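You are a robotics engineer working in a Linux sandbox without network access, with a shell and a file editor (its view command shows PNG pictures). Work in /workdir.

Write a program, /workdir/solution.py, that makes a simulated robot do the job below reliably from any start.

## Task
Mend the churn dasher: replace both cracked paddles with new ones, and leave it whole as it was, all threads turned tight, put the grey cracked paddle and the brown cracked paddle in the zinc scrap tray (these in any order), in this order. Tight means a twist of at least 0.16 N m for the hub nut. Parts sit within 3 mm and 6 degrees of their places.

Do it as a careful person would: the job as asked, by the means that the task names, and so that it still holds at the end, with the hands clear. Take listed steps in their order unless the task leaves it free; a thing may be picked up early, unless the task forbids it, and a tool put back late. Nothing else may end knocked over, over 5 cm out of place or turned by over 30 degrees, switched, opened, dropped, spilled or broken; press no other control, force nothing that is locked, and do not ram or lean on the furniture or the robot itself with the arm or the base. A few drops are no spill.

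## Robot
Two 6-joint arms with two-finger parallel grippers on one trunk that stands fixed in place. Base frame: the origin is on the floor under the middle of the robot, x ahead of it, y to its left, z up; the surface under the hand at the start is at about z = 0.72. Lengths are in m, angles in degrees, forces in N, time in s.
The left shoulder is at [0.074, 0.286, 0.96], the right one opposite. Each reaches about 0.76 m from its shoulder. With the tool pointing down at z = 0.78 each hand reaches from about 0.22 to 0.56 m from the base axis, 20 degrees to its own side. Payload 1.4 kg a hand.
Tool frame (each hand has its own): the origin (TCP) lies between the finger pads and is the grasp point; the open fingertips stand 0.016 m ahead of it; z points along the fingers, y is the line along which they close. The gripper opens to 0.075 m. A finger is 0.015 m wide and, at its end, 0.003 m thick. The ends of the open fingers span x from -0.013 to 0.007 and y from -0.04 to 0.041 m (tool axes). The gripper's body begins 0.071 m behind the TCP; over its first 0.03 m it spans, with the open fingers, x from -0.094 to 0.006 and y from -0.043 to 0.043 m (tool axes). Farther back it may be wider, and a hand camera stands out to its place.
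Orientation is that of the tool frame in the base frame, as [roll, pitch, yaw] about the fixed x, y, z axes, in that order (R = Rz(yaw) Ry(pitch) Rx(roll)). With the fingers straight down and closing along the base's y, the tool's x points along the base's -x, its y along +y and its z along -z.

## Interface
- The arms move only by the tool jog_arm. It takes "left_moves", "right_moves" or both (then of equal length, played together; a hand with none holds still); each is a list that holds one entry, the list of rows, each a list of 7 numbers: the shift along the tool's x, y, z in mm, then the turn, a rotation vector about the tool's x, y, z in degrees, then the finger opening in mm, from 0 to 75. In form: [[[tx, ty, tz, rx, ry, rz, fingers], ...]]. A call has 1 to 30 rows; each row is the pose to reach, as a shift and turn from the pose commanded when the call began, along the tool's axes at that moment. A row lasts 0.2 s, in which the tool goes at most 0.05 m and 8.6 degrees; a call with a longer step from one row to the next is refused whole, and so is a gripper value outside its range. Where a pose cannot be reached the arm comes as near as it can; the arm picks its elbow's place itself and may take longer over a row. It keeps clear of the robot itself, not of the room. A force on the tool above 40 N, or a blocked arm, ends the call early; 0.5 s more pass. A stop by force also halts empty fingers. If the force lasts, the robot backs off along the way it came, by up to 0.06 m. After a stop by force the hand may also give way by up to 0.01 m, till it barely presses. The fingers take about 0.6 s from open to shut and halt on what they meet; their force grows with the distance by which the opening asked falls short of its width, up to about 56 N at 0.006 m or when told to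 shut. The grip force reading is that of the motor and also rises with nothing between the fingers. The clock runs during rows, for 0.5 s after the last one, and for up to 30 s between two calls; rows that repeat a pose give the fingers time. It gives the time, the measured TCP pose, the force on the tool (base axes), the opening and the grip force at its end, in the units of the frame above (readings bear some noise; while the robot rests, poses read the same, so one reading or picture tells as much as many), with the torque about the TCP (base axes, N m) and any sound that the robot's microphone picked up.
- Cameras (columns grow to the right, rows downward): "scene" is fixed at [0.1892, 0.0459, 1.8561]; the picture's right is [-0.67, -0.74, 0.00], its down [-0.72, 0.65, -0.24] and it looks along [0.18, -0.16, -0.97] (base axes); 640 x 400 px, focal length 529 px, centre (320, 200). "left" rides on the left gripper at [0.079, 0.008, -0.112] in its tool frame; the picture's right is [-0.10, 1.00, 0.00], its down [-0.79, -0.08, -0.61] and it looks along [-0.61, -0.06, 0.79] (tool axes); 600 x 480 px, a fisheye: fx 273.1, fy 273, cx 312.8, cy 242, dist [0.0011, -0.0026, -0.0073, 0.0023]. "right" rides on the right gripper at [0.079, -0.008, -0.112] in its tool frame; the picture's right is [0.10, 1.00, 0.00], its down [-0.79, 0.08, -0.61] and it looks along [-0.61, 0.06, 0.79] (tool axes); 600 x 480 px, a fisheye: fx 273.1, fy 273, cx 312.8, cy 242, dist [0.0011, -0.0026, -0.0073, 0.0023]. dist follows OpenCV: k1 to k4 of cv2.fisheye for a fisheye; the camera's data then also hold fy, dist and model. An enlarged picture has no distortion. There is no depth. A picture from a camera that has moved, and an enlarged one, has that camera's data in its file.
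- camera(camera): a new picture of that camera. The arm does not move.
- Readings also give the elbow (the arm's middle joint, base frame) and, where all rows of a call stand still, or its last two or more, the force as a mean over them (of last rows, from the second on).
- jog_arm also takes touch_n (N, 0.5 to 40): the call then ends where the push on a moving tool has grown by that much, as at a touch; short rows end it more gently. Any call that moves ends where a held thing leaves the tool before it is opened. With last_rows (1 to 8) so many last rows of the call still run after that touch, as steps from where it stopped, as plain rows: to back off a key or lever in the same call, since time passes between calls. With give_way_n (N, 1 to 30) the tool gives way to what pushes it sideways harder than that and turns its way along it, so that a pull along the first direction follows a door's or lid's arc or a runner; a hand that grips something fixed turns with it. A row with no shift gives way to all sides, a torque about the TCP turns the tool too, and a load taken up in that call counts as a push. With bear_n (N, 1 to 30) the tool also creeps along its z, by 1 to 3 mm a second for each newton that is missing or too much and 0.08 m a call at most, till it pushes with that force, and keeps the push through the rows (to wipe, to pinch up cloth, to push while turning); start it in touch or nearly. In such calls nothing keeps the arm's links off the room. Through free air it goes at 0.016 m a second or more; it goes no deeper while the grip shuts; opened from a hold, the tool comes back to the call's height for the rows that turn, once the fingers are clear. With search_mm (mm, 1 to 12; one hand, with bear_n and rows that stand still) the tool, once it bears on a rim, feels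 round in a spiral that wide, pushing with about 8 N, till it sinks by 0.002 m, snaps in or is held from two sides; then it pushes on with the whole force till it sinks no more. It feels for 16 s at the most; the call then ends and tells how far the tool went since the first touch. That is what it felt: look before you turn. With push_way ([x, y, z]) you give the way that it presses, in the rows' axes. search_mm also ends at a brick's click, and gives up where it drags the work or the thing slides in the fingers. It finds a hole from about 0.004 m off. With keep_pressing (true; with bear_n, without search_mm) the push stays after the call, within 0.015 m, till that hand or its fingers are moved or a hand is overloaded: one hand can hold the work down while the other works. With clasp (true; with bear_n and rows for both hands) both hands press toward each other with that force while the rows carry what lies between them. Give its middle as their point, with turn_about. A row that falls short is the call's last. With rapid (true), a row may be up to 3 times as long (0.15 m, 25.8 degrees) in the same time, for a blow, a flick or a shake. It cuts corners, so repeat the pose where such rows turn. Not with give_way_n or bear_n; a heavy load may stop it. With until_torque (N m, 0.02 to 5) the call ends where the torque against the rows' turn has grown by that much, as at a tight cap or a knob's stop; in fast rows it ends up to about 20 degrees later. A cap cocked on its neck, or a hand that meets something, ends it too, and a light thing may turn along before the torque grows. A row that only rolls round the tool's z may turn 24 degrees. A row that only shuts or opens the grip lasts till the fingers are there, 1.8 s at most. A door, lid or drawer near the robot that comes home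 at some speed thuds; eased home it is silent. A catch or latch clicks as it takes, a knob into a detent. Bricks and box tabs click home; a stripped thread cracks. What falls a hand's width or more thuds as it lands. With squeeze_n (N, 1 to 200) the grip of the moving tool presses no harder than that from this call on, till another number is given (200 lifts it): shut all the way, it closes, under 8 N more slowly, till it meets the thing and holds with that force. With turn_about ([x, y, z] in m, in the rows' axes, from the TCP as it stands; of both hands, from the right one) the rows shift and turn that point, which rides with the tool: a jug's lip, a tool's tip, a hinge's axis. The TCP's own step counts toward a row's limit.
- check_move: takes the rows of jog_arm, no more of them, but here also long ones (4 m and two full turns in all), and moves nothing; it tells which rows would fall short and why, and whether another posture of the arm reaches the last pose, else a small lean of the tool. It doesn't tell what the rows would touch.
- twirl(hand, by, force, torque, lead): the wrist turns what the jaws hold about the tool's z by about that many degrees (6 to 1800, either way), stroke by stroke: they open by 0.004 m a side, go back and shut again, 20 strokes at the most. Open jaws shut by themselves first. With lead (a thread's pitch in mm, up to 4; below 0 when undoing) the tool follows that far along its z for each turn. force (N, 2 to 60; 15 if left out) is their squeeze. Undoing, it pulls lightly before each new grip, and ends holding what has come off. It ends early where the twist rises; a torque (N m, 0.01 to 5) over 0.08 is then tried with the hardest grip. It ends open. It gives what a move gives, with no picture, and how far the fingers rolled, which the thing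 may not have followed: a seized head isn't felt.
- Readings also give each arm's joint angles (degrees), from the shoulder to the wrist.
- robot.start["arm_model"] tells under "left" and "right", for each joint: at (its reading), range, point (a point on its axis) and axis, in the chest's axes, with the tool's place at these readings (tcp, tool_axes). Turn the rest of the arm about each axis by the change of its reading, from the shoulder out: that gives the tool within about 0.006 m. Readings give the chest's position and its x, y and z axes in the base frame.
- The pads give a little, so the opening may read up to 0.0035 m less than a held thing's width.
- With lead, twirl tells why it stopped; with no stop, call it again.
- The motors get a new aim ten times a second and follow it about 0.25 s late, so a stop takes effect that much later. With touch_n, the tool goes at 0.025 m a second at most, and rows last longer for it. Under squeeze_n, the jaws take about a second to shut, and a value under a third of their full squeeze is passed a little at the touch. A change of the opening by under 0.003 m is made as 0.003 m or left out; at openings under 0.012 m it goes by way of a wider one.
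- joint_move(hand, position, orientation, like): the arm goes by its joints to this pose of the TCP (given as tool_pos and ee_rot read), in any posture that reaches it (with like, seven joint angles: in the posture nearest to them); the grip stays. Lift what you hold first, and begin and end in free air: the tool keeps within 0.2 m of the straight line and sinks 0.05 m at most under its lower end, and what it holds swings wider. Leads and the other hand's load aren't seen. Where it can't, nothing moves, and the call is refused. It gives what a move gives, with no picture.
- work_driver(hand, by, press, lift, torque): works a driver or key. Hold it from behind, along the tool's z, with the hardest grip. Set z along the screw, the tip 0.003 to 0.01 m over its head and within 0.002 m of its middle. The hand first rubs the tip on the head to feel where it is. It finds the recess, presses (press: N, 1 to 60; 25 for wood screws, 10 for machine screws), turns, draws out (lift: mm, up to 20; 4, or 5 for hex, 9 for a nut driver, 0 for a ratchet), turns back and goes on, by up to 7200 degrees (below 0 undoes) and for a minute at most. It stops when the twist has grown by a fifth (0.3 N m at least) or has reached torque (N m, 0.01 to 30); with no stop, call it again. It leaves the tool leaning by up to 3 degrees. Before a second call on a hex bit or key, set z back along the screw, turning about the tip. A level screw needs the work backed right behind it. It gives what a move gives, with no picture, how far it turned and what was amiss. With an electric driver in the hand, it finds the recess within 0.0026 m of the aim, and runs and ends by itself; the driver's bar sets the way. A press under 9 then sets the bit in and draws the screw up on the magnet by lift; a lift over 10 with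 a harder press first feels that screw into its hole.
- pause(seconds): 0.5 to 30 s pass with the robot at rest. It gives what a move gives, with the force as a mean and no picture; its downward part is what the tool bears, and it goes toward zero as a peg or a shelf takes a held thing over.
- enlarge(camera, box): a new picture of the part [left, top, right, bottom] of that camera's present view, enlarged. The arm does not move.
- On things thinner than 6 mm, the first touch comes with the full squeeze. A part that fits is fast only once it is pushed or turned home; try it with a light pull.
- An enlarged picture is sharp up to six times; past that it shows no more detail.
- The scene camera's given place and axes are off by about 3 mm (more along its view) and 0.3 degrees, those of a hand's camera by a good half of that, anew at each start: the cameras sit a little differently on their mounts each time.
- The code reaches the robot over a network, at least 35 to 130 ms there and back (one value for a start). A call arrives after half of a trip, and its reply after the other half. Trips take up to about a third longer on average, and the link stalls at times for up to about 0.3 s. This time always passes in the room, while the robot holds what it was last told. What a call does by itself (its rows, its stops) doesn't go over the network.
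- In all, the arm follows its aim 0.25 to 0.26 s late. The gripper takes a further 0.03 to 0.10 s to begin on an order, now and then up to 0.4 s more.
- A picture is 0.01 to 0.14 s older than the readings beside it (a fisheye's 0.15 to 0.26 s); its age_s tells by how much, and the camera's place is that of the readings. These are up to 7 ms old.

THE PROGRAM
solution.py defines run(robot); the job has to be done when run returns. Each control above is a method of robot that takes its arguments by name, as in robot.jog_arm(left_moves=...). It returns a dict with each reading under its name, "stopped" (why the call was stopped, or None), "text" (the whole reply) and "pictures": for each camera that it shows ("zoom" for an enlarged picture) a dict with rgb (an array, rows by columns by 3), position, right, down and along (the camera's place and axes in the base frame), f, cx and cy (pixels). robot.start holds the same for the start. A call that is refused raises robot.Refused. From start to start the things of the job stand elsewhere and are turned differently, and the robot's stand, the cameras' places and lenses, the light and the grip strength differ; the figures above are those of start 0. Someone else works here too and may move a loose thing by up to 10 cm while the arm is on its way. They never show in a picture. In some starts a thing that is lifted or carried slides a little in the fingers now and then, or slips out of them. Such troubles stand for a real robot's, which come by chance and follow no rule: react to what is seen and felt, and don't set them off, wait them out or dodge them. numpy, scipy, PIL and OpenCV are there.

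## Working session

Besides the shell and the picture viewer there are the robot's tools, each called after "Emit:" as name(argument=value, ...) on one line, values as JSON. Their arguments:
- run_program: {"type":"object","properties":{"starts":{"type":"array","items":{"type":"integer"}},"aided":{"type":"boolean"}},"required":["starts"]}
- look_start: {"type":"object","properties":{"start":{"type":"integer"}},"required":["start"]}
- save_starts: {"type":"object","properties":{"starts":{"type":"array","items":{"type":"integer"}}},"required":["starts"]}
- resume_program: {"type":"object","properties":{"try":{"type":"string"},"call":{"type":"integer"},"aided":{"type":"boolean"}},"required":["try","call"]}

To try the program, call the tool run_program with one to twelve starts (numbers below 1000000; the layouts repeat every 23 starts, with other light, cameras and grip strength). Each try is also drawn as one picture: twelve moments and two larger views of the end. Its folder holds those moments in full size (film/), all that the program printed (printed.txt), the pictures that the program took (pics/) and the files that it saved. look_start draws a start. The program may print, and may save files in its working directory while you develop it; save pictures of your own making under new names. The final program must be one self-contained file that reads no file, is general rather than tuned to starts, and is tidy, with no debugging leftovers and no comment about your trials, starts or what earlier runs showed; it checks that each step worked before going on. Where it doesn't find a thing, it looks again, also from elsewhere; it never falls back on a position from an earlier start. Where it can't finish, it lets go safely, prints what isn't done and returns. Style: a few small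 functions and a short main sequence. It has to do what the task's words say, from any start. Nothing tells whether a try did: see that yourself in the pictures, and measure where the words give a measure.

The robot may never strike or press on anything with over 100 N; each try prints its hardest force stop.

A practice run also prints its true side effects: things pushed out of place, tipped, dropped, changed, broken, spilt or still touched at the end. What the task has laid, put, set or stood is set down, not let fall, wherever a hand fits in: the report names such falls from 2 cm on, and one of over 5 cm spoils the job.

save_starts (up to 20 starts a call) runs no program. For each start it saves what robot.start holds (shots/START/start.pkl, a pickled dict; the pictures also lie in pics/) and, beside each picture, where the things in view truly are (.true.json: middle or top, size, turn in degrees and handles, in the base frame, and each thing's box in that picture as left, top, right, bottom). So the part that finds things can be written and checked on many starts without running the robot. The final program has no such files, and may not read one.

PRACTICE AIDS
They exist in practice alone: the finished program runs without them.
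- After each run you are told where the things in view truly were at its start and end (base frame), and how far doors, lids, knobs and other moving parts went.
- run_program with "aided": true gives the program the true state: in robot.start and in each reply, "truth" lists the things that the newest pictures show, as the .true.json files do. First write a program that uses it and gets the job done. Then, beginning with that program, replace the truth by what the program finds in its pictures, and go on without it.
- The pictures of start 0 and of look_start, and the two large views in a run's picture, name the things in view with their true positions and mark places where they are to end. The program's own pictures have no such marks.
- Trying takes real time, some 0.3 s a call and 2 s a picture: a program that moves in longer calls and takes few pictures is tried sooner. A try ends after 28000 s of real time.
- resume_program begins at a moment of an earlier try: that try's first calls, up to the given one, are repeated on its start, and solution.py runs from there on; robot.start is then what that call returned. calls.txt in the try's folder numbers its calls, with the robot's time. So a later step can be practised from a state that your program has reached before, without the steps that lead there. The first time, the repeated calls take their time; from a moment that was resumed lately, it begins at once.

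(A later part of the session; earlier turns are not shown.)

Emit:
run_program(starts=[107,102,51,200,201,202,203,204,205,206,207,208])

```text
start 107: the program ran to its end; ended at 660 s after 396 calls; force stops 0; side effects: none; picture: runs/020_start107/film.png
truly, at the start (base frame, m): paddle middle [0.388, 0.266, 0.777], turned -23.0 degrees; paddle middle [0.537, -0.162, 0.809], turned -45.0 degrees; paddle middle [0.537, -0.098, 0.809], turned 45.0 degrees; paddle middle [0.364, 0.211, 0.777], turned -23.0 degrees; hub nut middle [0.505, -0.13, 0.866], turned -90.0 degrees; cracked paddle middle [0.473, -0.162, 0.809], turned -135.0 degrees; cracked paddle middle [0.473, -0.098, 0.809], turned 135.0 degrees; scrap tray top [0.641, 0.08, 0.724], turned -128.0 degrees; dasher hub middle [0.505, -0.13, 0.795], turned -90.0 degrees; paddle rest middle [0.376, 0.238, 0.737], turned -113.0 degrees
truly, at the end (base frame, m): paddle middle [0.473, -0.098, 0.809], turned 135.0 degrees; paddle middle [0.537, -0.162, 0.809], turned -45.0 degrees; paddle middle [0.537, -0.098, 0.809], turned 45.0 degrees; paddle middle [0.473, -0.161, 0.809], turned -135.0 degrees; hub nut middle [0.505, -0.13, 0.865], turned -177.0 degrees; cracked paddle middle [0.672, 0.113, 0.73], turned 52.0 degrees; cracked paddle middle [0.615, 0.05, 0.73], turned 53.0 degrees; scrap tray top [0.643, 0.081, 0.724], turned -128.0 degrees; paddle rest middle [0.375, 0.238, 0.737], turned -113.0 degrees
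The dasher is mended and the cracked paddles lie in the tray.
calls 397 t 659.7

start 102: the program ran to its end; ended at 612 s after 361 calls; force stops 0; side effects: none; picture: runs/020_start102/film.png
truly, at the start (base frame, m): paddle middle [0.376, 0.319, 0.777], turned -2.0 degrees; paddle middle [0.487, -0.212, 0.809], turned -45.0 degrees; paddle middle [0.487, -0.148, 0.809], turned 45.0 degrees; paddle middle [0.374, 0.259, 0.777], turned -2.0 degrees; hub nut middle [0.455, -0.18, 0.866], turned -90.0 degrees; cracked paddle middle [0.423, -0.212, 0.809], turned -135.0 degrees; cracked paddle middle [0.423, -0.148, 0.809], turned 135.0 degrees; scrap tray top [0.408, 0.064, 0.724], turned 79.0 degrees; zinc scrap tray middle [0.408, 0.064, 0.735], turned 79.0 degrees; paddle rest middle [0.375, 0.289, 0.737], turned -92.0 degrees; dasher hub middle [0.455, -0.18, 0.795], turned -90.0 degrees
truly, at the end (base frame, m): paddle middle [0.423, -0.148, 0.809], turned 135.0 degrees; paddle middle [0.487, -0.212, 0.809], turned -45.0 degrees; paddle middle [0.487, -0.148, 0.809], turned 45.0 degrees; paddle middle [0.423, -0.212, 0.809], turned -135.0 degrees; hub nut middle [0.455, -0.18, 0.866], turned -142.0 degrees; cracked paddle middle [0.433, 0.109, 0.73], turned 79.0 degrees; cracked paddle middle [0.406, 0.025, 0.73], turned 79.0 degrees; scrap tray top [0.408, 0.066, 0.724], turned 79.0 degrees; paddle rest middle [0.375, 0.289, 0.737], turned -92.0 degrees; dasher hub middle [0.455, -0.18, 0.795], turned -90.0 degrees
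The dasher is mended and the cracked paddles lie in the tray.
calls 362 t 611.9

start 51: the program ran to its end; ended at 1303 s after 771 calls; force stops 0; side effects: none; picture: runs/020_start51/film.png
truly, at the start (base frame, m): paddle middle [0.518, 0.263, 0.777], turned 14.0 degrees; paddle middle [0.537, -0.262, 0.809], turned -45.0 degrees; paddle middle [0.537, -0.198, 0.809], turned 45.0 degrees; paddle middle [0.532, 0.205, 0.777], turned 14.0 degrees; hub nut middle [0.505, -0.23, 0.866], turned -90.0 degrees; cracked paddle middle [0.473, -0.262, 0.809], turned -135.0 degrees; cracked paddle middle [0.473, -0.198, 0.809], turned 135.0 degrees; scrap tray top [0.521, -0.026, 0.724], turned -14.0 degrees; dasher hub middle [0.505, -0.23, 0.795], turned -90.0 degrees; paddle rest middle [0.525, 0.234, 0.737], turned -76.0 degrees; zinc scrap tray middle [0.521, -0.026, 0.735], turned -14.0 degrees
truly, at the end (base frame, m): paddle middle [0.518, 0.263, 0.777], turned 14.0 degrees; paddle middle [0.537, -0.262, 0.809], turned -45.0 degrees; paddle middle [0.537, -0.198, 0.809], turned 45.0 degrees; paddle middle [0.532, 0.205, 0.777], turned 14.0 degrees; hub nut middle [0.305, -0.281, 0.732], turned -70.0 degrees; cracked paddle middle [0.612, -0.368, 0.753], turned 80.0 degrees; cracked paddle middle [0.473, -0.198, 0.809], turned 135.0 degrees; scrap tray top [0.521, -0.026, 0.724], turned -14.0 degrees; paddle rest middle [0.525, 0.234, 0.737], turned -76.0 degrees; zinc scrap tray middle [0.521, -0.026, 0.735], turned -14.0 degrees; dasher hub middle [0.505, -0.23, 0.795], turned -90.0 degrees
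! 96 191 a part slipped out of the right hand
! 181 331 the grey paddle is nowhere to be seen
! 268 478 the grey paddle is nowhere to be seen
! 354 612 the grey paddle is nowhere to be seen
! 441 751 the grey paddle is nowhere to be seen
! 528 875 the grey paddle is nowhere to be seen
! 615 1025 the grey paddle is nowhere to be seen
! 702 1174 the grey paddle is nowhere to be seen
aborted
calls 772 t 1302.5

start 200: the program ran to its end; ended at 601 s after 361 calls; force stops 0; side effects: none; picture: runs/020_start200/film.png
truly, at the start (base frame, m): paddle middle [0.371, 0.248, 0.777], turned -30.0 degrees; paddle middle [0.487, -0.312, 0.809], turned -45.0 degrees; paddle middle [0.487, -0.248, 0.809], turned 45.0 degrees; paddle middle [0.341, 0.196, 0.777], turned -30.0 degrees; hub nut middle [0.455, -0.28, 0.866], turned -90.0 degrees; cracked paddle middle [0.423, -0.312, 0.809], turned -135.0 degrees; cracked paddle middle [0.423, -0.248, 0.809], turned 135.0 degrees; scrap tray top [0.352, -0.076, 0.724], turned -20.0 degrees; paddle rest middle [0.356, 0.222, 0.737], turned -120.0 degrees; dasher hub middle [0.455, -0.28, 0.795], turned -90.0 degrees
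truly, at the end (base frame, m): paddle middle [0.423, -0.248, 0.809], turned 135.0 degrees; paddle middle [0.487, -0.312, 0.809], turned -45.0 degrees; paddle middle [0.487, -0.248, 0.809], turned 45.0 degrees; paddle middle [0.423, -0.312, 0.809], turned -135.0 degrees; hub nut middle [0.455, -0.28, 0.865], turned -76.0 degrees; cracked paddle middle [0.39, -0.076, 0.73], turned -20.0 degrees; cracked paddle middle [0.313, -0.065, 0.73], turned -20.0 degrees; scrap tray top [0.352, -0.076, 0.724], turned -20.0 degrees; dasher hub middle [0.455, -0.28, 0.795], turned -90.0 degrees; paddle rest middle [0.356, 0.223, 0.737], turned -120.0 degrees
! 75 160 a part slipped out of the right hand
The dasher is mended and the cracked paddles lie in the tray.
calls 362 t 600.5

start 201: the program ran to its end; ended at 688 s after 405 calls; force stops 0; side effects: none; picture: runs/020_start201/film.png
truly, at the start (base frame, m): paddle middle [0.557, 0.184, 0.777], turned -19.0 degrees; paddle middle [0.587, -0.362, 0.809], turned -45.0 degrees; paddle middle [0.587, -0.298, 0.809], turned 45.0 degrees; paddle middle [0.537, 0.128, 0.777], turned -19.0 degrees; hub nut middle [0.555, -0.33, 0.866], turned -90.0 degrees; cracked paddle middle [0.523, -0.362, 0.809], turned -135.0 degrees; cracked paddle middle [0.523, -0.298, 0.809], turned 135.0 degrees; scrap tray top [0.484, -0.095, 0.724], turned -160.0 degrees; paddle rest middle [0.547, 0.156, 0.737], turned -109.0 degrees
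truly, at the end (base frame, m): paddle middle [0.523, -0.298, 0.809], turned 135.0 degrees; paddle middle [0.586, -0.362, 0.809], turned -45.0 degrees; paddle middle [0.587, -0.298, 0.809], turned 45.0 degrees; paddle middle [0.523, -0.362, 0.809], turned -135.0 degrees; hub nut middle [0.555, -0.33, 0.866], turned 126.0 degrees; cracked paddle middle [0.527, -0.08, 0.73], turned -160.0 degrees; cracked paddle middle [0.443, -0.106, 0.73], turned 22.0 degrees; scrap tray top [0.486, -0.095, 0.724], turned -160.0 degrees; dasher hub middle [0.555, -0.33, 0.795], turned -90.0 degrees
The dasher is mended and the cracked paddles lie in the tray.
calls 406 t 687.7

start 202: the program ran to its end; ended at 638 s after 372 calls; force stops 0; side effects: none; picture: runs/020_start202/film.png
truly, at the start (base frame, m): paddle middle [0.458, 0.239, 0.777], turned 24.0 degrees; paddle middle [0.537, -0.312, 0.809], turned -45.0 degrees; paddle middle [0.537, -0.248, 0.809], turned 45.0 degrees; paddle middle [0.483, 0.185, 0.777], turned 24.0 degrees; hub nut middle [0.505, -0.28, 0.866], turned -90.0 degrees; cracked paddle middle [0.473, -0.312, 0.809], turned -135.0 degrees; cracked paddle middle [0.473, -0.248, 0.809], turned 135.0 degrees; scrap tray top [0.494, -0.006, 0.724], turned 104.0 degrees; paddle rest middle [0.47, 0.212, 0.737], turned -66.0 degrees; dasher hub middle [0.505, -0.28, 0.795], turned -90.0 degrees
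truly, at the end (base frame, m): paddle middle [0.474, -0.248, 0.809], turned 135.0 degrees; paddle middle [0.537, -0.312, 0.809], turned -45.0 degrees; paddle middle [0.537, -0.248, 0.809], turned 45.0 degrees; paddle middle [0.473, -0.311, 0.809], turned -135.0 degrees; hub nut middle [0.505, -0.28, 0.865], turned -98.0 degrees; cracked paddle middle [0.503, -0.045, 0.73], turned -76.0 degrees; cracked paddle middle [0.481, 0.034, 0.73], turned -76.0 degrees; scrap tray top [0.494, -0.006, 0.724], turned 104.0 degrees; dasher hub middle [0.505, -0.28, 0.795], turned -90.0 degrees; paddle rest middle [0.469, 0.214, 0.737], turned -66.0 degrees
The dasher is mended and the cracked paddles lie in the tray.
calls 373 t 638.2

start 203: the program ran to its end; ended at 629 s after 356 calls; force stops 0; side effects: none; picture: runs/020_start203/film.png
truly, at the start (base frame, m): paddle middle [0.54, 0.298, 0.777], turned -2.0 degrees; paddle middle [0.487, -0.212, 0.809], turned -45.0 degrees; paddle middle [0.487, -0.148, 0.809], turned 45.0 degrees; paddle middle [0.538, 0.238, 0.777], turned -2.0 degrees; hub nut middle [0.455, -0.18, 0.866], turned -90.0 degrees; cracked paddle middle [0.423, -0.212, 0.809], turned -135.0 degrees; cracked paddle middle [0.423, -0.148, 0.809], turned 135.0 degrees; scrap tray top [0.513, 0.08, 0.724], turned 158.0 degrees; zinc scrap tray middle [0.513, 0.08, 0.735], turned 158.0 degrees; paddle rest middle [0.539, 0.268, 0.737], turned -92.0 degrees; dasher hub middle [0.455, -0.18, 0.795], turned -90.0 degrees
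truly, at the end (base frame, m): paddle middle [0.424, -0.148, 0.809], turned 135.0 degrees; paddle middle [0.487, -0.212, 0.809], turned -45.0 degrees; paddle middle [0.487, -0.148, 0.809], turned 45.0 degrees; paddle middle [0.423, -0.212, 0.809], turned -135.0 degrees; hub nut middle [0.455, -0.18, 0.866], turned -111.0 degrees; cracked paddle middle [0.567, 0.08, 0.73], turned 143.0 degrees; cracked paddle middle [0.474, 0.096, 0.73], turned -21.0 degrees; scrap tray top [0.515, 0.08, 0.724], turned 159.0 degrees; dasher hub middle [0.455, -0.18, 0.795], turned -90.0 degrees
The dasher is mended and the cracked paddles lie in the tray.
calls 357 t 628.8

start 204: the program ran to its end; ended at 664 s after 395 calls; force stops 0; side effects: none; picture: runs/020_start204/film.png
truly, at the start (base frame, m): paddle middle [0.475, 0.321, 0.777], turned -13.0 degrees; paddle middle [0.537, -0.162, 0.809], turned -45.0 degrees; paddle middle [0.537, -0.098, 0.809], turned 45.0 degrees; paddle middle [0.461, 0.262, 0.777], turned -13.0 degrees; hub nut middle [0.505, -0.13, 0.866], turned -90.0 degrees; cracked paddle middle [0.473, -0.162, 0.809], turned -135.0 degrees; cracked paddle middle [0.473, -0.098, 0.809], turned 135.0 degrees; scrap tray top [0.501, 0.078, 0.724], turned 36.0 degrees; paddle rest middle [0.468, 0.291, 0.737], turned -103.0 degrees
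truly, at the end (base frame, m): paddle middle [0.473, -0.098, 0.809], turned 135.0 degrees; paddle middle [0.537, -0.162, 0.809], turned -45.0 degrees; paddle middle [0.537, -0.099, 0.809], turned 45.0 degrees; paddle middle [0.473, -0.161, 0.809], turned -135.0 degrees; hub nut middle [0.505, -0.13, 0.866], turned 150.0 degrees; cracked paddle middle [0.555, 0.085, 0.73], turned 36.0 degrees; cracked paddle middle [0.479, 0.054, 0.73], turned 35.0 degrees; scrap tray top [0.516, 0.075, 0.724], turned 34.0 degrees; paddle rest middle [0.468, 0.291, 0.737], turned -103.0 degrees
! 103 203 a part slipped out of the right hand
The dasher is mended and the cracked paddles lie in the tray.
calls 396 t 663.9

start 205: the program ran to its end; ended at 668 s after 395 calls; force stops 0; side effects: none; picture: runs/020_start205/film.png
truly, at the start (base frame, m): paddle middle [0.456, 0.316, 0.777], turned -1.0 degrees; paddle middle [0.487, -0.212, 0.809], turned -45.0 degrees; paddle middle [0.487, -0.148, 0.809], turned 45.0 degrees; paddle middle [0.455, 0.256, 0.777], turned -1.0 degrees; hub nut middle [0.455, -0.18, 0.866], turned -90.0 degrees; cracked paddle middle [0.423, -0.212, 0.809], turned -135.0 degrees; cracked paddle middle [0.423, -0.148, 0.809], turned 135.0 degrees; scrap tray top [0.477, 0.08, 0.724], turned -109.0 degrees; zinc scrap tray middle [0.477, 0.08, 0.735], turned -109.0 degrees; paddle rest middle [0.456, 0.286, 0.737], turned -91.0 degrees; dasher hub middle [0.455, -0.18, 0.795], turned -90.0 degrees
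truly, at the end (base frame, m): paddle middle [0.424, -0.148, 0.809], turned 135.0 degrees; paddle middle [0.487, -0.212, 0.809], turned -45.0 degrees; paddle middle [0.487, -0.148, 0.809], turned 45.0 degrees; paddle middle [0.423, -0.211, 0.809], turned -135.0 degrees; hub nut middle [0.455, -0.18, 0.865], turned -130.0 degrees; cracked paddle middle [0.491, 0.119, 0.73], turned -109.0 degrees; cracked paddle middle [0.46, 0.041, 0.73], turned 71.0 degrees; scrap tray top [0.478, 0.08, 0.724], turned -109.0 degrees; paddle rest middle [0.456, 0.286, 0.737], turned -91.0 degrees; dasher hub middle [0.455, -0.18, 0.795], turned -90.0 degrees
The dasher is mended and the cracked paddles lie in the tray.
calls 396 t 668.1

start 206: the program ran to its end; ended at 396 s after 239 calls; force stops 0; side effects: none; picture: runs/020_start206/film.png
truly, at the start (base frame, m): paddle middle [0.532, 0.409, 0.777], turned 19.0 degrees; paddle middle [0.537, -0.162, 0.809], turned -45.0 degrees; paddle middle [0.537, -0.098, 0.809], turned 45.0 degrees; paddle middle [0.552, 0.352, 0.777], turned 19.0 degrees; hub nut middle [0.505, -0.13, 0.866], turned -90.0 degrees; cracked paddle middle [0.473, -0.162, 0.809], turned -135.0 degrees; cracked paddle middle [0.473, -0.098, 0.809], turned 135.0 degrees; scrap tray top [0.47, 0.082, 0.724], turned 14.0 degrees; zinc scrap tray middle [0.47, 0.082, 0.735], turned 14.0 degrees; dasher hub middle [0.505, -0.13, 0.795], turned -90.0 degrees; paddle rest middle [0.542, 0.38, 0.737], turned -71.0 degrees
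truly, at the end (base frame, m): paddle middle [0.532, 0.409, 0.777], turned 19.0 degrees; paddle middle [0.539, -0.161, 0.809], turned -41.0 degrees; paddle middle [0.535, -0.097, 0.809], turned 49.0 degrees; paddle middle [0.552, 0.352, 0.777], turned 19.0 degrees; hub nut middle [0.505, -0.131, 0.874], turned 15.0 degrees; cracked paddle middle [0.475, -0.165, 0.809], turned -131.0 degrees; cracked paddle middle [0.47, -0.101, 0.809], turned 139.0 degrees; scrap tray top [0.47, 0.082, 0.724], turned 14.0 degrees; dasher hub middle [0.505, -0.131, 0.795], turned -86.0 degrees; zinc scrap tray middle [0.47, 0.082, 0.735], turned 14.0 degrees; paddle rest middle [0.542, 0.38, 0.737], turned -71.0 degrees
! 97 183 the fingers lost the nut
! 114 207 the fingers lost the nut
! 135 239 the fingers lost the nut
! 155 274 the fingers lost the nut
! 171 298 the fingers lost the nut
! 189 324 the fingers lost the nut
! 206 348 the fingers lost the nut
! 223 372 the fingers lost the nut
! 240 396 the fingers lost the nut
aborted
calls 240 t 396.1

start 207: the program ran to its end; ended at 650 s after 390 calls; force stops 0; side effects: none; picture: runs/020_start207/film.png
truly, at the start (base frame, m): paddle middle [0.385, 0.294, 0.777], turned -17.0 degrees; paddle middle [0.537, -0.262, 0.809], turned -45.0 degrees; paddle middle [0.537, -0.198, 0.809], turned 45.0 degrees; paddle middle [0.367, 0.237, 0.777], turned -17.0 degrees; hub nut middle [0.505, -0.23, 0.866], turned -90.0 degrees; cracked paddle middle [0.473, -0.262, 0.809], turned -135.0 degrees; cracked paddle middle [0.473, -0.198, 0.809], turned 135.0 degrees; scrap tray top [0.575, -0.013, 0.724], turned 56.0 degrees; paddle rest middle [0.376, 0.265, 0.737], turned -107.0 degrees; zinc scrap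 tray middle [0.575, -0.013, 0.735], turned 56.0 degrees
truly, at the end (base frame, m): paddle middle [0.474, -0.198, 0.809], turned 135.0 degrees; paddle middle [0.537, -0.262, 0.809], turned -45.0 degrees; paddle middle [0.537, -0.198, 0.809], turned 45.0 degrees; paddle middle [0.473, -0.261, 0.809], turned -135.0 degrees; hub nut middle [0.505, -0.23, 0.865], turned -114.0 degrees; cracked paddle middle [0.595, 0.015, 0.73], turned 55.0 degrees; cracked paddle middle [0.559, -0.055, 0.73], turned -124.0 degrees; scrap tray top [0.575, -0.013, 0.724], turned 56.0 degrees; paddle rest middle [0.376, 0.265, 0.737], turned -107.0 degrees; dasher hub middle [0.505, -0.23, 0.795], turned -90.0 degrees
The dasher is mended and the cracked paddles lie in the tray.
calls 391 t 649.9

start 208: the program ran to its end; ended at 700 s after 428 calls; force stops 0; side effects: none; picture: runs/020_start208/film.png
truly, at the start (base frame, m): paddle middle [0.506, 0.214, 0.777], turned -31.0 degrees; paddle middle [0.487, -0.362, 0.809], turned -45.0 degrees; paddle middle [0.487, -0.298, 0.809], turned 45.0 degrees; paddle middle [0.475, 0.163, 0.777], turned -31.0 degrees; hub nut middle [0.455, -0.33, 0.866], turned -90.0 degrees; cracked paddle middle [0.423, -0.362, 0.809], turned -135.0 degrees; cracked paddle middle [0.423, -0.298, 0.809], turned 135.0 degrees; scrap tray top [0.583, -0.128, 0.724], turned 86.0 degrees; paddle rest middle [0.49, 0.188, 0.737], turned -121.0 degrees; dasher hub middle [0.455, -0.33, 0.795], turned -90.0 degrees
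truly, at the end (base frame, m): paddle middle [0.424, -0.298, 0.809], turned 135.0 degrees; paddle middle [0.487, -0.362, 0.809], turned -45.0 degrees; paddle middle [0.487, -0.298, 0.809], turned 45.0 degrees; paddle middle [0.423, -0.361, 0.809], turned -135.0 degrees; hub nut middle [0.455, -0.33, 0.865], turned -93.0 degrees; cracked paddle middle [0.58, -0.167, 0.73], turned 86.0 degrees; cracked paddle middle [0.586, -0.083, 0.73], turned -94.0 degrees; scrap tray top [0.584, -0.126, 0.724], turned 86.0 degrees; dasher hub middle [0.455, -0.33, 0.795], turned -90.0 degrees; green t-shirt middle [0.411, 0.775, 0.722], its own corners (two of the hem, then the upper outer ends) [[0.18, 0.942, 0.722], [0.18, 0.609, 0.722], [0.526, 0.523, 0.723], [0.526, 1.027, 0.723]], the middle of its top edge [0.614, 0.775, 0.722], 100% lying open
! 195 328 a part slipped out of the left hand
! 266 434 a part slipped out of the right hand
The dasher is mended and the cracked paddles lie in the tray.
calls 429 t 700.1
```

View /workdir/runs/020_start51/film.png

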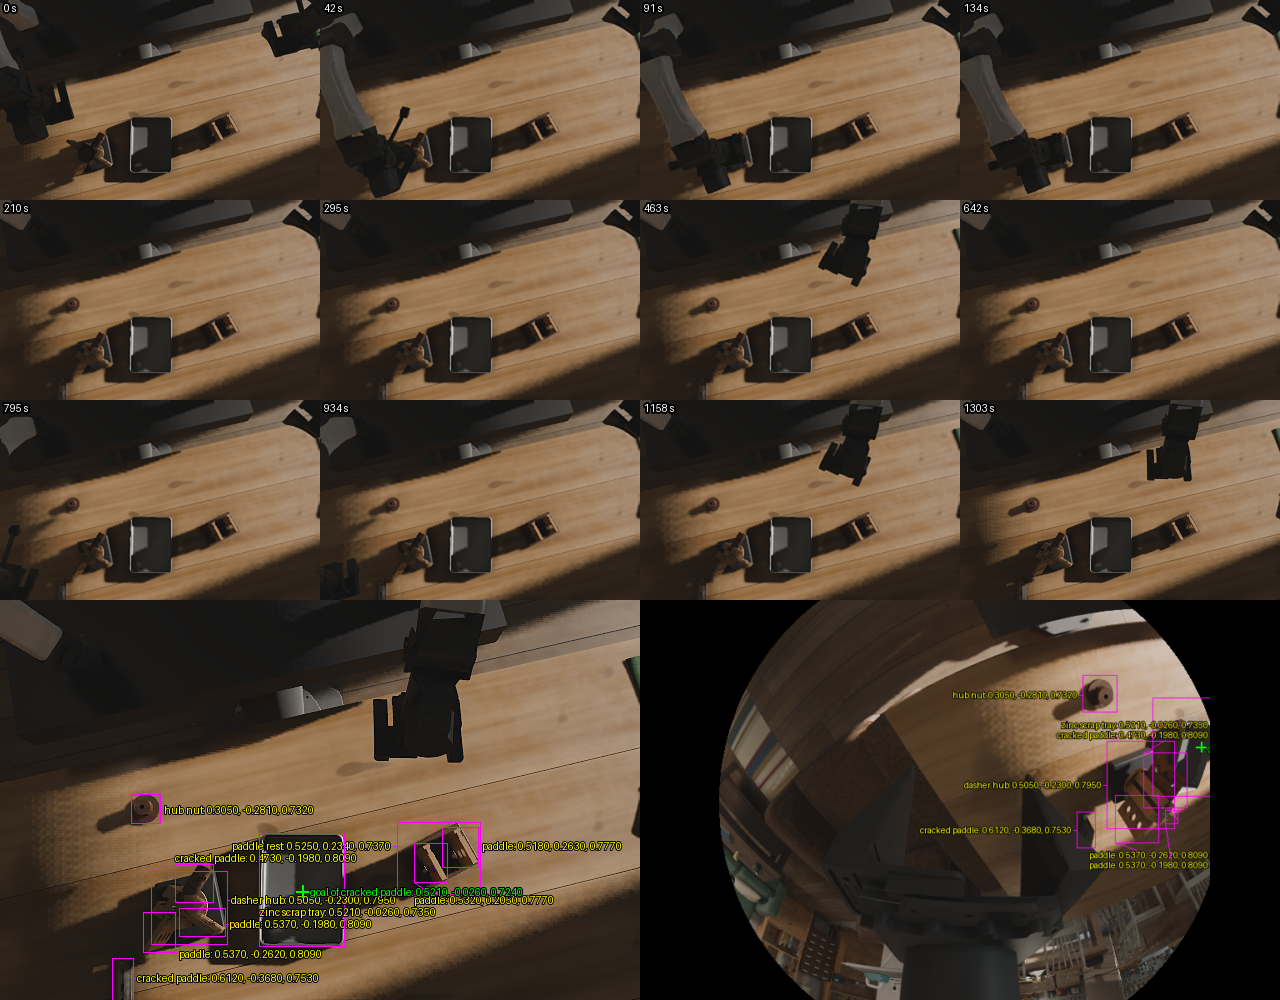

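View /workdir/runs/020_start206/film.png

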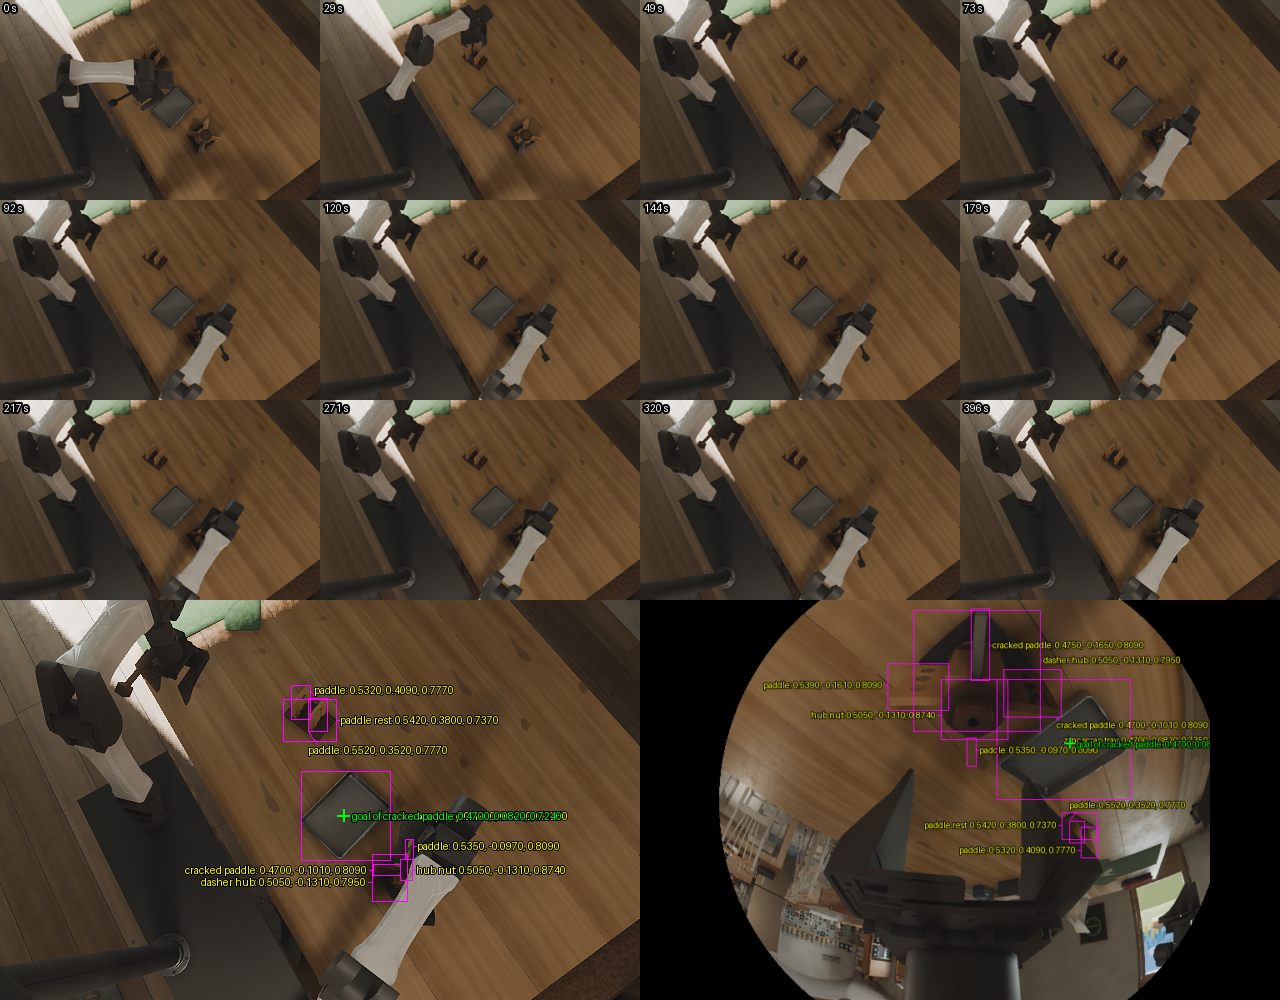

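```bash
cd /workdir/dev; cat rp.py | head -120; cat rpall.sh; nproc
```

```text
# offline replay of a recorded try: python3 rp.py RUN [-dev] ; writes RUN/log.txt, RUN/ov/*.jpg
import sys,os,pickle,glob,time,copy
D='/workdir/runs/'+sys.argv[1].rstrip('/')
src=''.join(open('/workdir/dev/%s.py'%f).read() for f in('p1_geo','p2_vis','p3_arm','p4_job','p5_do')) if '-dev' in sys.argv else open(D+'/solution.py').read()
src=src.split('\nimport pickle as _pk')[0]
exec(compile(src,'sol','exec'))
np.set_printoptions(precision=2,suppress=True,linewidth=200)
LOG=pickle.load(open(D+'/rec.pkl','rb'));OUT=open(D+'/log.txt','w');os.makedirs(D+'/ov',exist_ok=True)
def L(*a): print(*a,file=OUT,flush=True)
def fmt(T):
    e=Rotation.from_matrix(T[:3,:3]).as_euler('xyz',degrees=True); return '[%.1f %.1f %.1f|%.1f %.1f %.1f]'%(*T[:3,3]*1e3,*e)
def fv(T):
    v=to_vector(T); return '(%.1f %.1f %.1f|%.1f %.1f %.1f)'%(*v[:3]*1e3,*np.degrees(v[3:]))
def wd(A,B):
    return '(%.1f %.1f %.1f|%.1f %.1f %.1f)'%(*(B[:3,3]-A[:3,3])*1e3,*np.degrees(Rotation.from_matrix(B[:3,:3]@A[:3,:3].T).as_rotvec()))
PICS=dict(zip([i for i,l in enumerate(LOG) if l[0]=='enlarge' and not isinstance(l[2],str)],sorted(glob.glob(D+'/pics/*_zoom.png'))))
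class End(Exception): pass
class Robot:
    class Refused(Exception): pass
    def __init__(s): s.i=0;s.start=s.load(0);s.truth=s.start.get('truth',[]);s.pic=None
    def load(s,i):
        r=copy.copy(LOG[i][2])
        if isinstance(r,str): raise s.Refused(r)
        if r.get('pictures'): r['pictures']={n:dict(p,rgb=cv2.imread(PICS[i] if i else D+'/pics/000_%s.png'%n)[:,:,::-1].copy()) for n,p in r['pictures'].items()}
        return r
    def __getattr__(s,name):
        def call(**k):
            if s.i+1>=len(LOG) or LOG[s.i+1][0]!=name: raise End('end at %d of %d (%s)'%(s.i,len(LOG),name))
            s.i+=1;r=s.load(s.i);s.truth=r.get('truth',s.truth)
            if r.get('pictures'): s.pic=r['pictures'].get('zoom')
            return r
        return call
R=Robot()
def tru(thing,pose=None):
    P=thing.pose if pose is None else pose;c=(P@shift(z=.012 if thing.kind is NUT else .075 if thing.kind is HUB else .015 if thing.kind is TRAY else .0165 if thing.kind is REST else 0))[:3,3]
    key={id(NUT):'hub nut',id(HUB):'dasher hub',id(TRAY):'tray',id(REST):'rest',id(PADDLE):'paddle'}[id(thing.kind)]
    t=[t for t in R.truth if key in t['name'] and 'centre' in t and (key=='rest' or 'rest' not in t['name'])]
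    if not t: return ''
    t=min(t,key=lambda t:norm(t['centre']-c));yaw=np.degrees(np.arctan2(P[1,0],P[0,0]))
    return 'TRUE-EST %s yaw %s/%.0f tilt %s/%.0f'%(((t['centre']-c)*1e3).round(0),t.get('yaw'),yaw,t.get('tilt'),np.degrees(np.arccos(P[2,2].clip(-1,1))))
def draw(view,items,z=1.3):
    im=cv2.resize((255*(view.rgb[:,:,::-1]/255.)**.6).astype(np.uint8),None,fx=z,fy=z,interpolation=cv2.INTER_CUBIC)
    for (s,T),col in zip(items,[(0,255,0),(0,255,255),(255,0,255),(255,255,0)]*5):
        for a in view.project(view.marks(s,T)[0],T)[1]: cv2.circle(im,tuple(np.round(((a+.5)*z-.5)*8).astype(int)),7,col,-1,cv2.LINE_AA,3)
    return im
FITS=[];_fit=View.fit
def fit(self,shape,pose,exp,prior):
    f=_fit(self,shape,pose,exp,prior);FITS.append((R.i,self,self.pose.copy(),shape,pose,prior,f));return f
View.fit=fit
def flush(tag,thing=None):
    out=''
    for i in sorted({f[0] for f in FITS}):
        fs=[f for f in FITS if f[0]==i];_,v,vp,shape,start,prior,f=max(fs,key=lambda f:f[6].score-.004*f[6].surprise);keepp=v.pose;v.pose=vp
        im=draw(v,[(shape,f.pose)]);cv2.putText(im,'%d %s %.2f'%(i,tag,f.score),(5,22),0,.7,(0,255,255),2);cv2.imwrite(D+'/ov/%03d_%s.jpg'%(i,tag.replace(' ','_')),im)
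        pickle.dump(dict(pic=PICS[i],f=v.focal,c=v.centre,pose=vp,cover=v.cover and tuple(v.cover),shape=tuple(shape),start=fs[0][4],prior=prior,fit=f.pose,score=f.score,truth=R.truth,kind=thing and thing.name),open(D+'/ov/%03d_%s.pkl'%(i,tag.replace(' ','_')),'wb'))
        v.pose=keepp;out+=' #%d %s n%d d%s'%(i,np.array(sorted({round(x[6].score,2) for x in fs})[::-1][:3]),len(v.marks(shape,f.pose)[0]),wd(fs[0][4],f.pose))
    FITS.clear();return out
def wrap(name):
    g=getattr(Bench,name)
    def w(self,*a,**k):
        thing=[x for x in a if isinstance(x,Thing)][0];r='raised';t0=time.time()
        try: r=g(self,*a,**k);return r
        finally:
            dt=time.time()-t0
            L(' ',name.upper(),thing.name,flush(name+' '+thing.name,thing),'=> %.1f'%(r*1e3) if isinstance(r,float) else 'NONE' if name=='look' and r is None else 'raised' if r=='raised' else '',tru(thing) if thing.place is not None else '','cpu %.1f'%dt,
              'off %s mount %s'%(a[0].offsets.round(1),fv(inv(a[0].given_mount)@a[0].mount)) if name=='look' and (thing.kind is HUB or thing.kind is REST) else fmt(thing.pose) if name=='find' and thing.place is not None else '')
    setattr(Bench,name,w)
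for n in('look','gauge','inspect','find'): wrap(n)
TGT=[None];_follow=Arm.follow
def follow(self,joints,*a,**k): TGT[0]=joints[-1];return _follow(self,joints,*a,**k)
Arm.follow=follow
JOG=[];_play=Arm.play
def play(self,aims,opening=None,**o):
    c0,r0=self.command,self.motors;who=[];f=sys._getframe(1)
    while f.f_code.co_name not in('persist','run','<module>'): who.append(f.f_code.co_name);f=f.f_back
    try: return _play(self,aims,opening,**o)
    finally:
        s=self.state;JOG.append(dict(i=R.i,side=self.side,cmd=np.r_[c0[None],aims],q0=r0,q1=self.motors,F=self.reading('force'),M=self.reading('ft_torque'),who=who,stop=s['stopped'],holds=self.holds,opt=o))
        held=[t for t in B.things if t.base is self]
        L(R.i,'%.1f'%s['time_s'],self.side[0],'<'.join(w for w in who if w not in('w','play','push','follow','sweep','swing','advance'))[:34],len(aims),fmt(self.pose),'err',wd(self.forward(TGT[0]),self.pose),'q',self.motors[2:3].round(0),'F',self.reading('force').round(0),'Mz %.2f'%self.reading('ft_torque')[2],'op %.1f'%(1e3*self.reading('opening')),s['stopped'] or '',s.get('sound') or '',tru(held[0]) if held else tru(B.nut) if 'stroke' in who or 'tighten' in who else '')
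Arm.play=play
_bi=Bench.__init__
def bi(s,r):
    global B;_bi(s,r);B=s
Bench.__init__=bi
def tinit(s,*a): Exception.__init__(s,*a);L('!!!',*a)
Trouble.__init__=tinit
_persist=persist
def persist(bench,step,*a):
    L('=====',step.__name__,*a,'at call',R.i);return _persist(bench,step,*a)
if __name__=='__main__':
    try: run(R)
    except End as e: L(e)
    pickle.dump(JOG,open(D+'/jog.pkl','wb'))
#!/bin/sh
cd /workdir/runs; ls -d $1_start* | sed 's/$/\//' | OMP_NUM_THREADS=1 xargs -P2 -I{} python3 /workdir/dev/rp.py {} $2 > /dev/null
2
```

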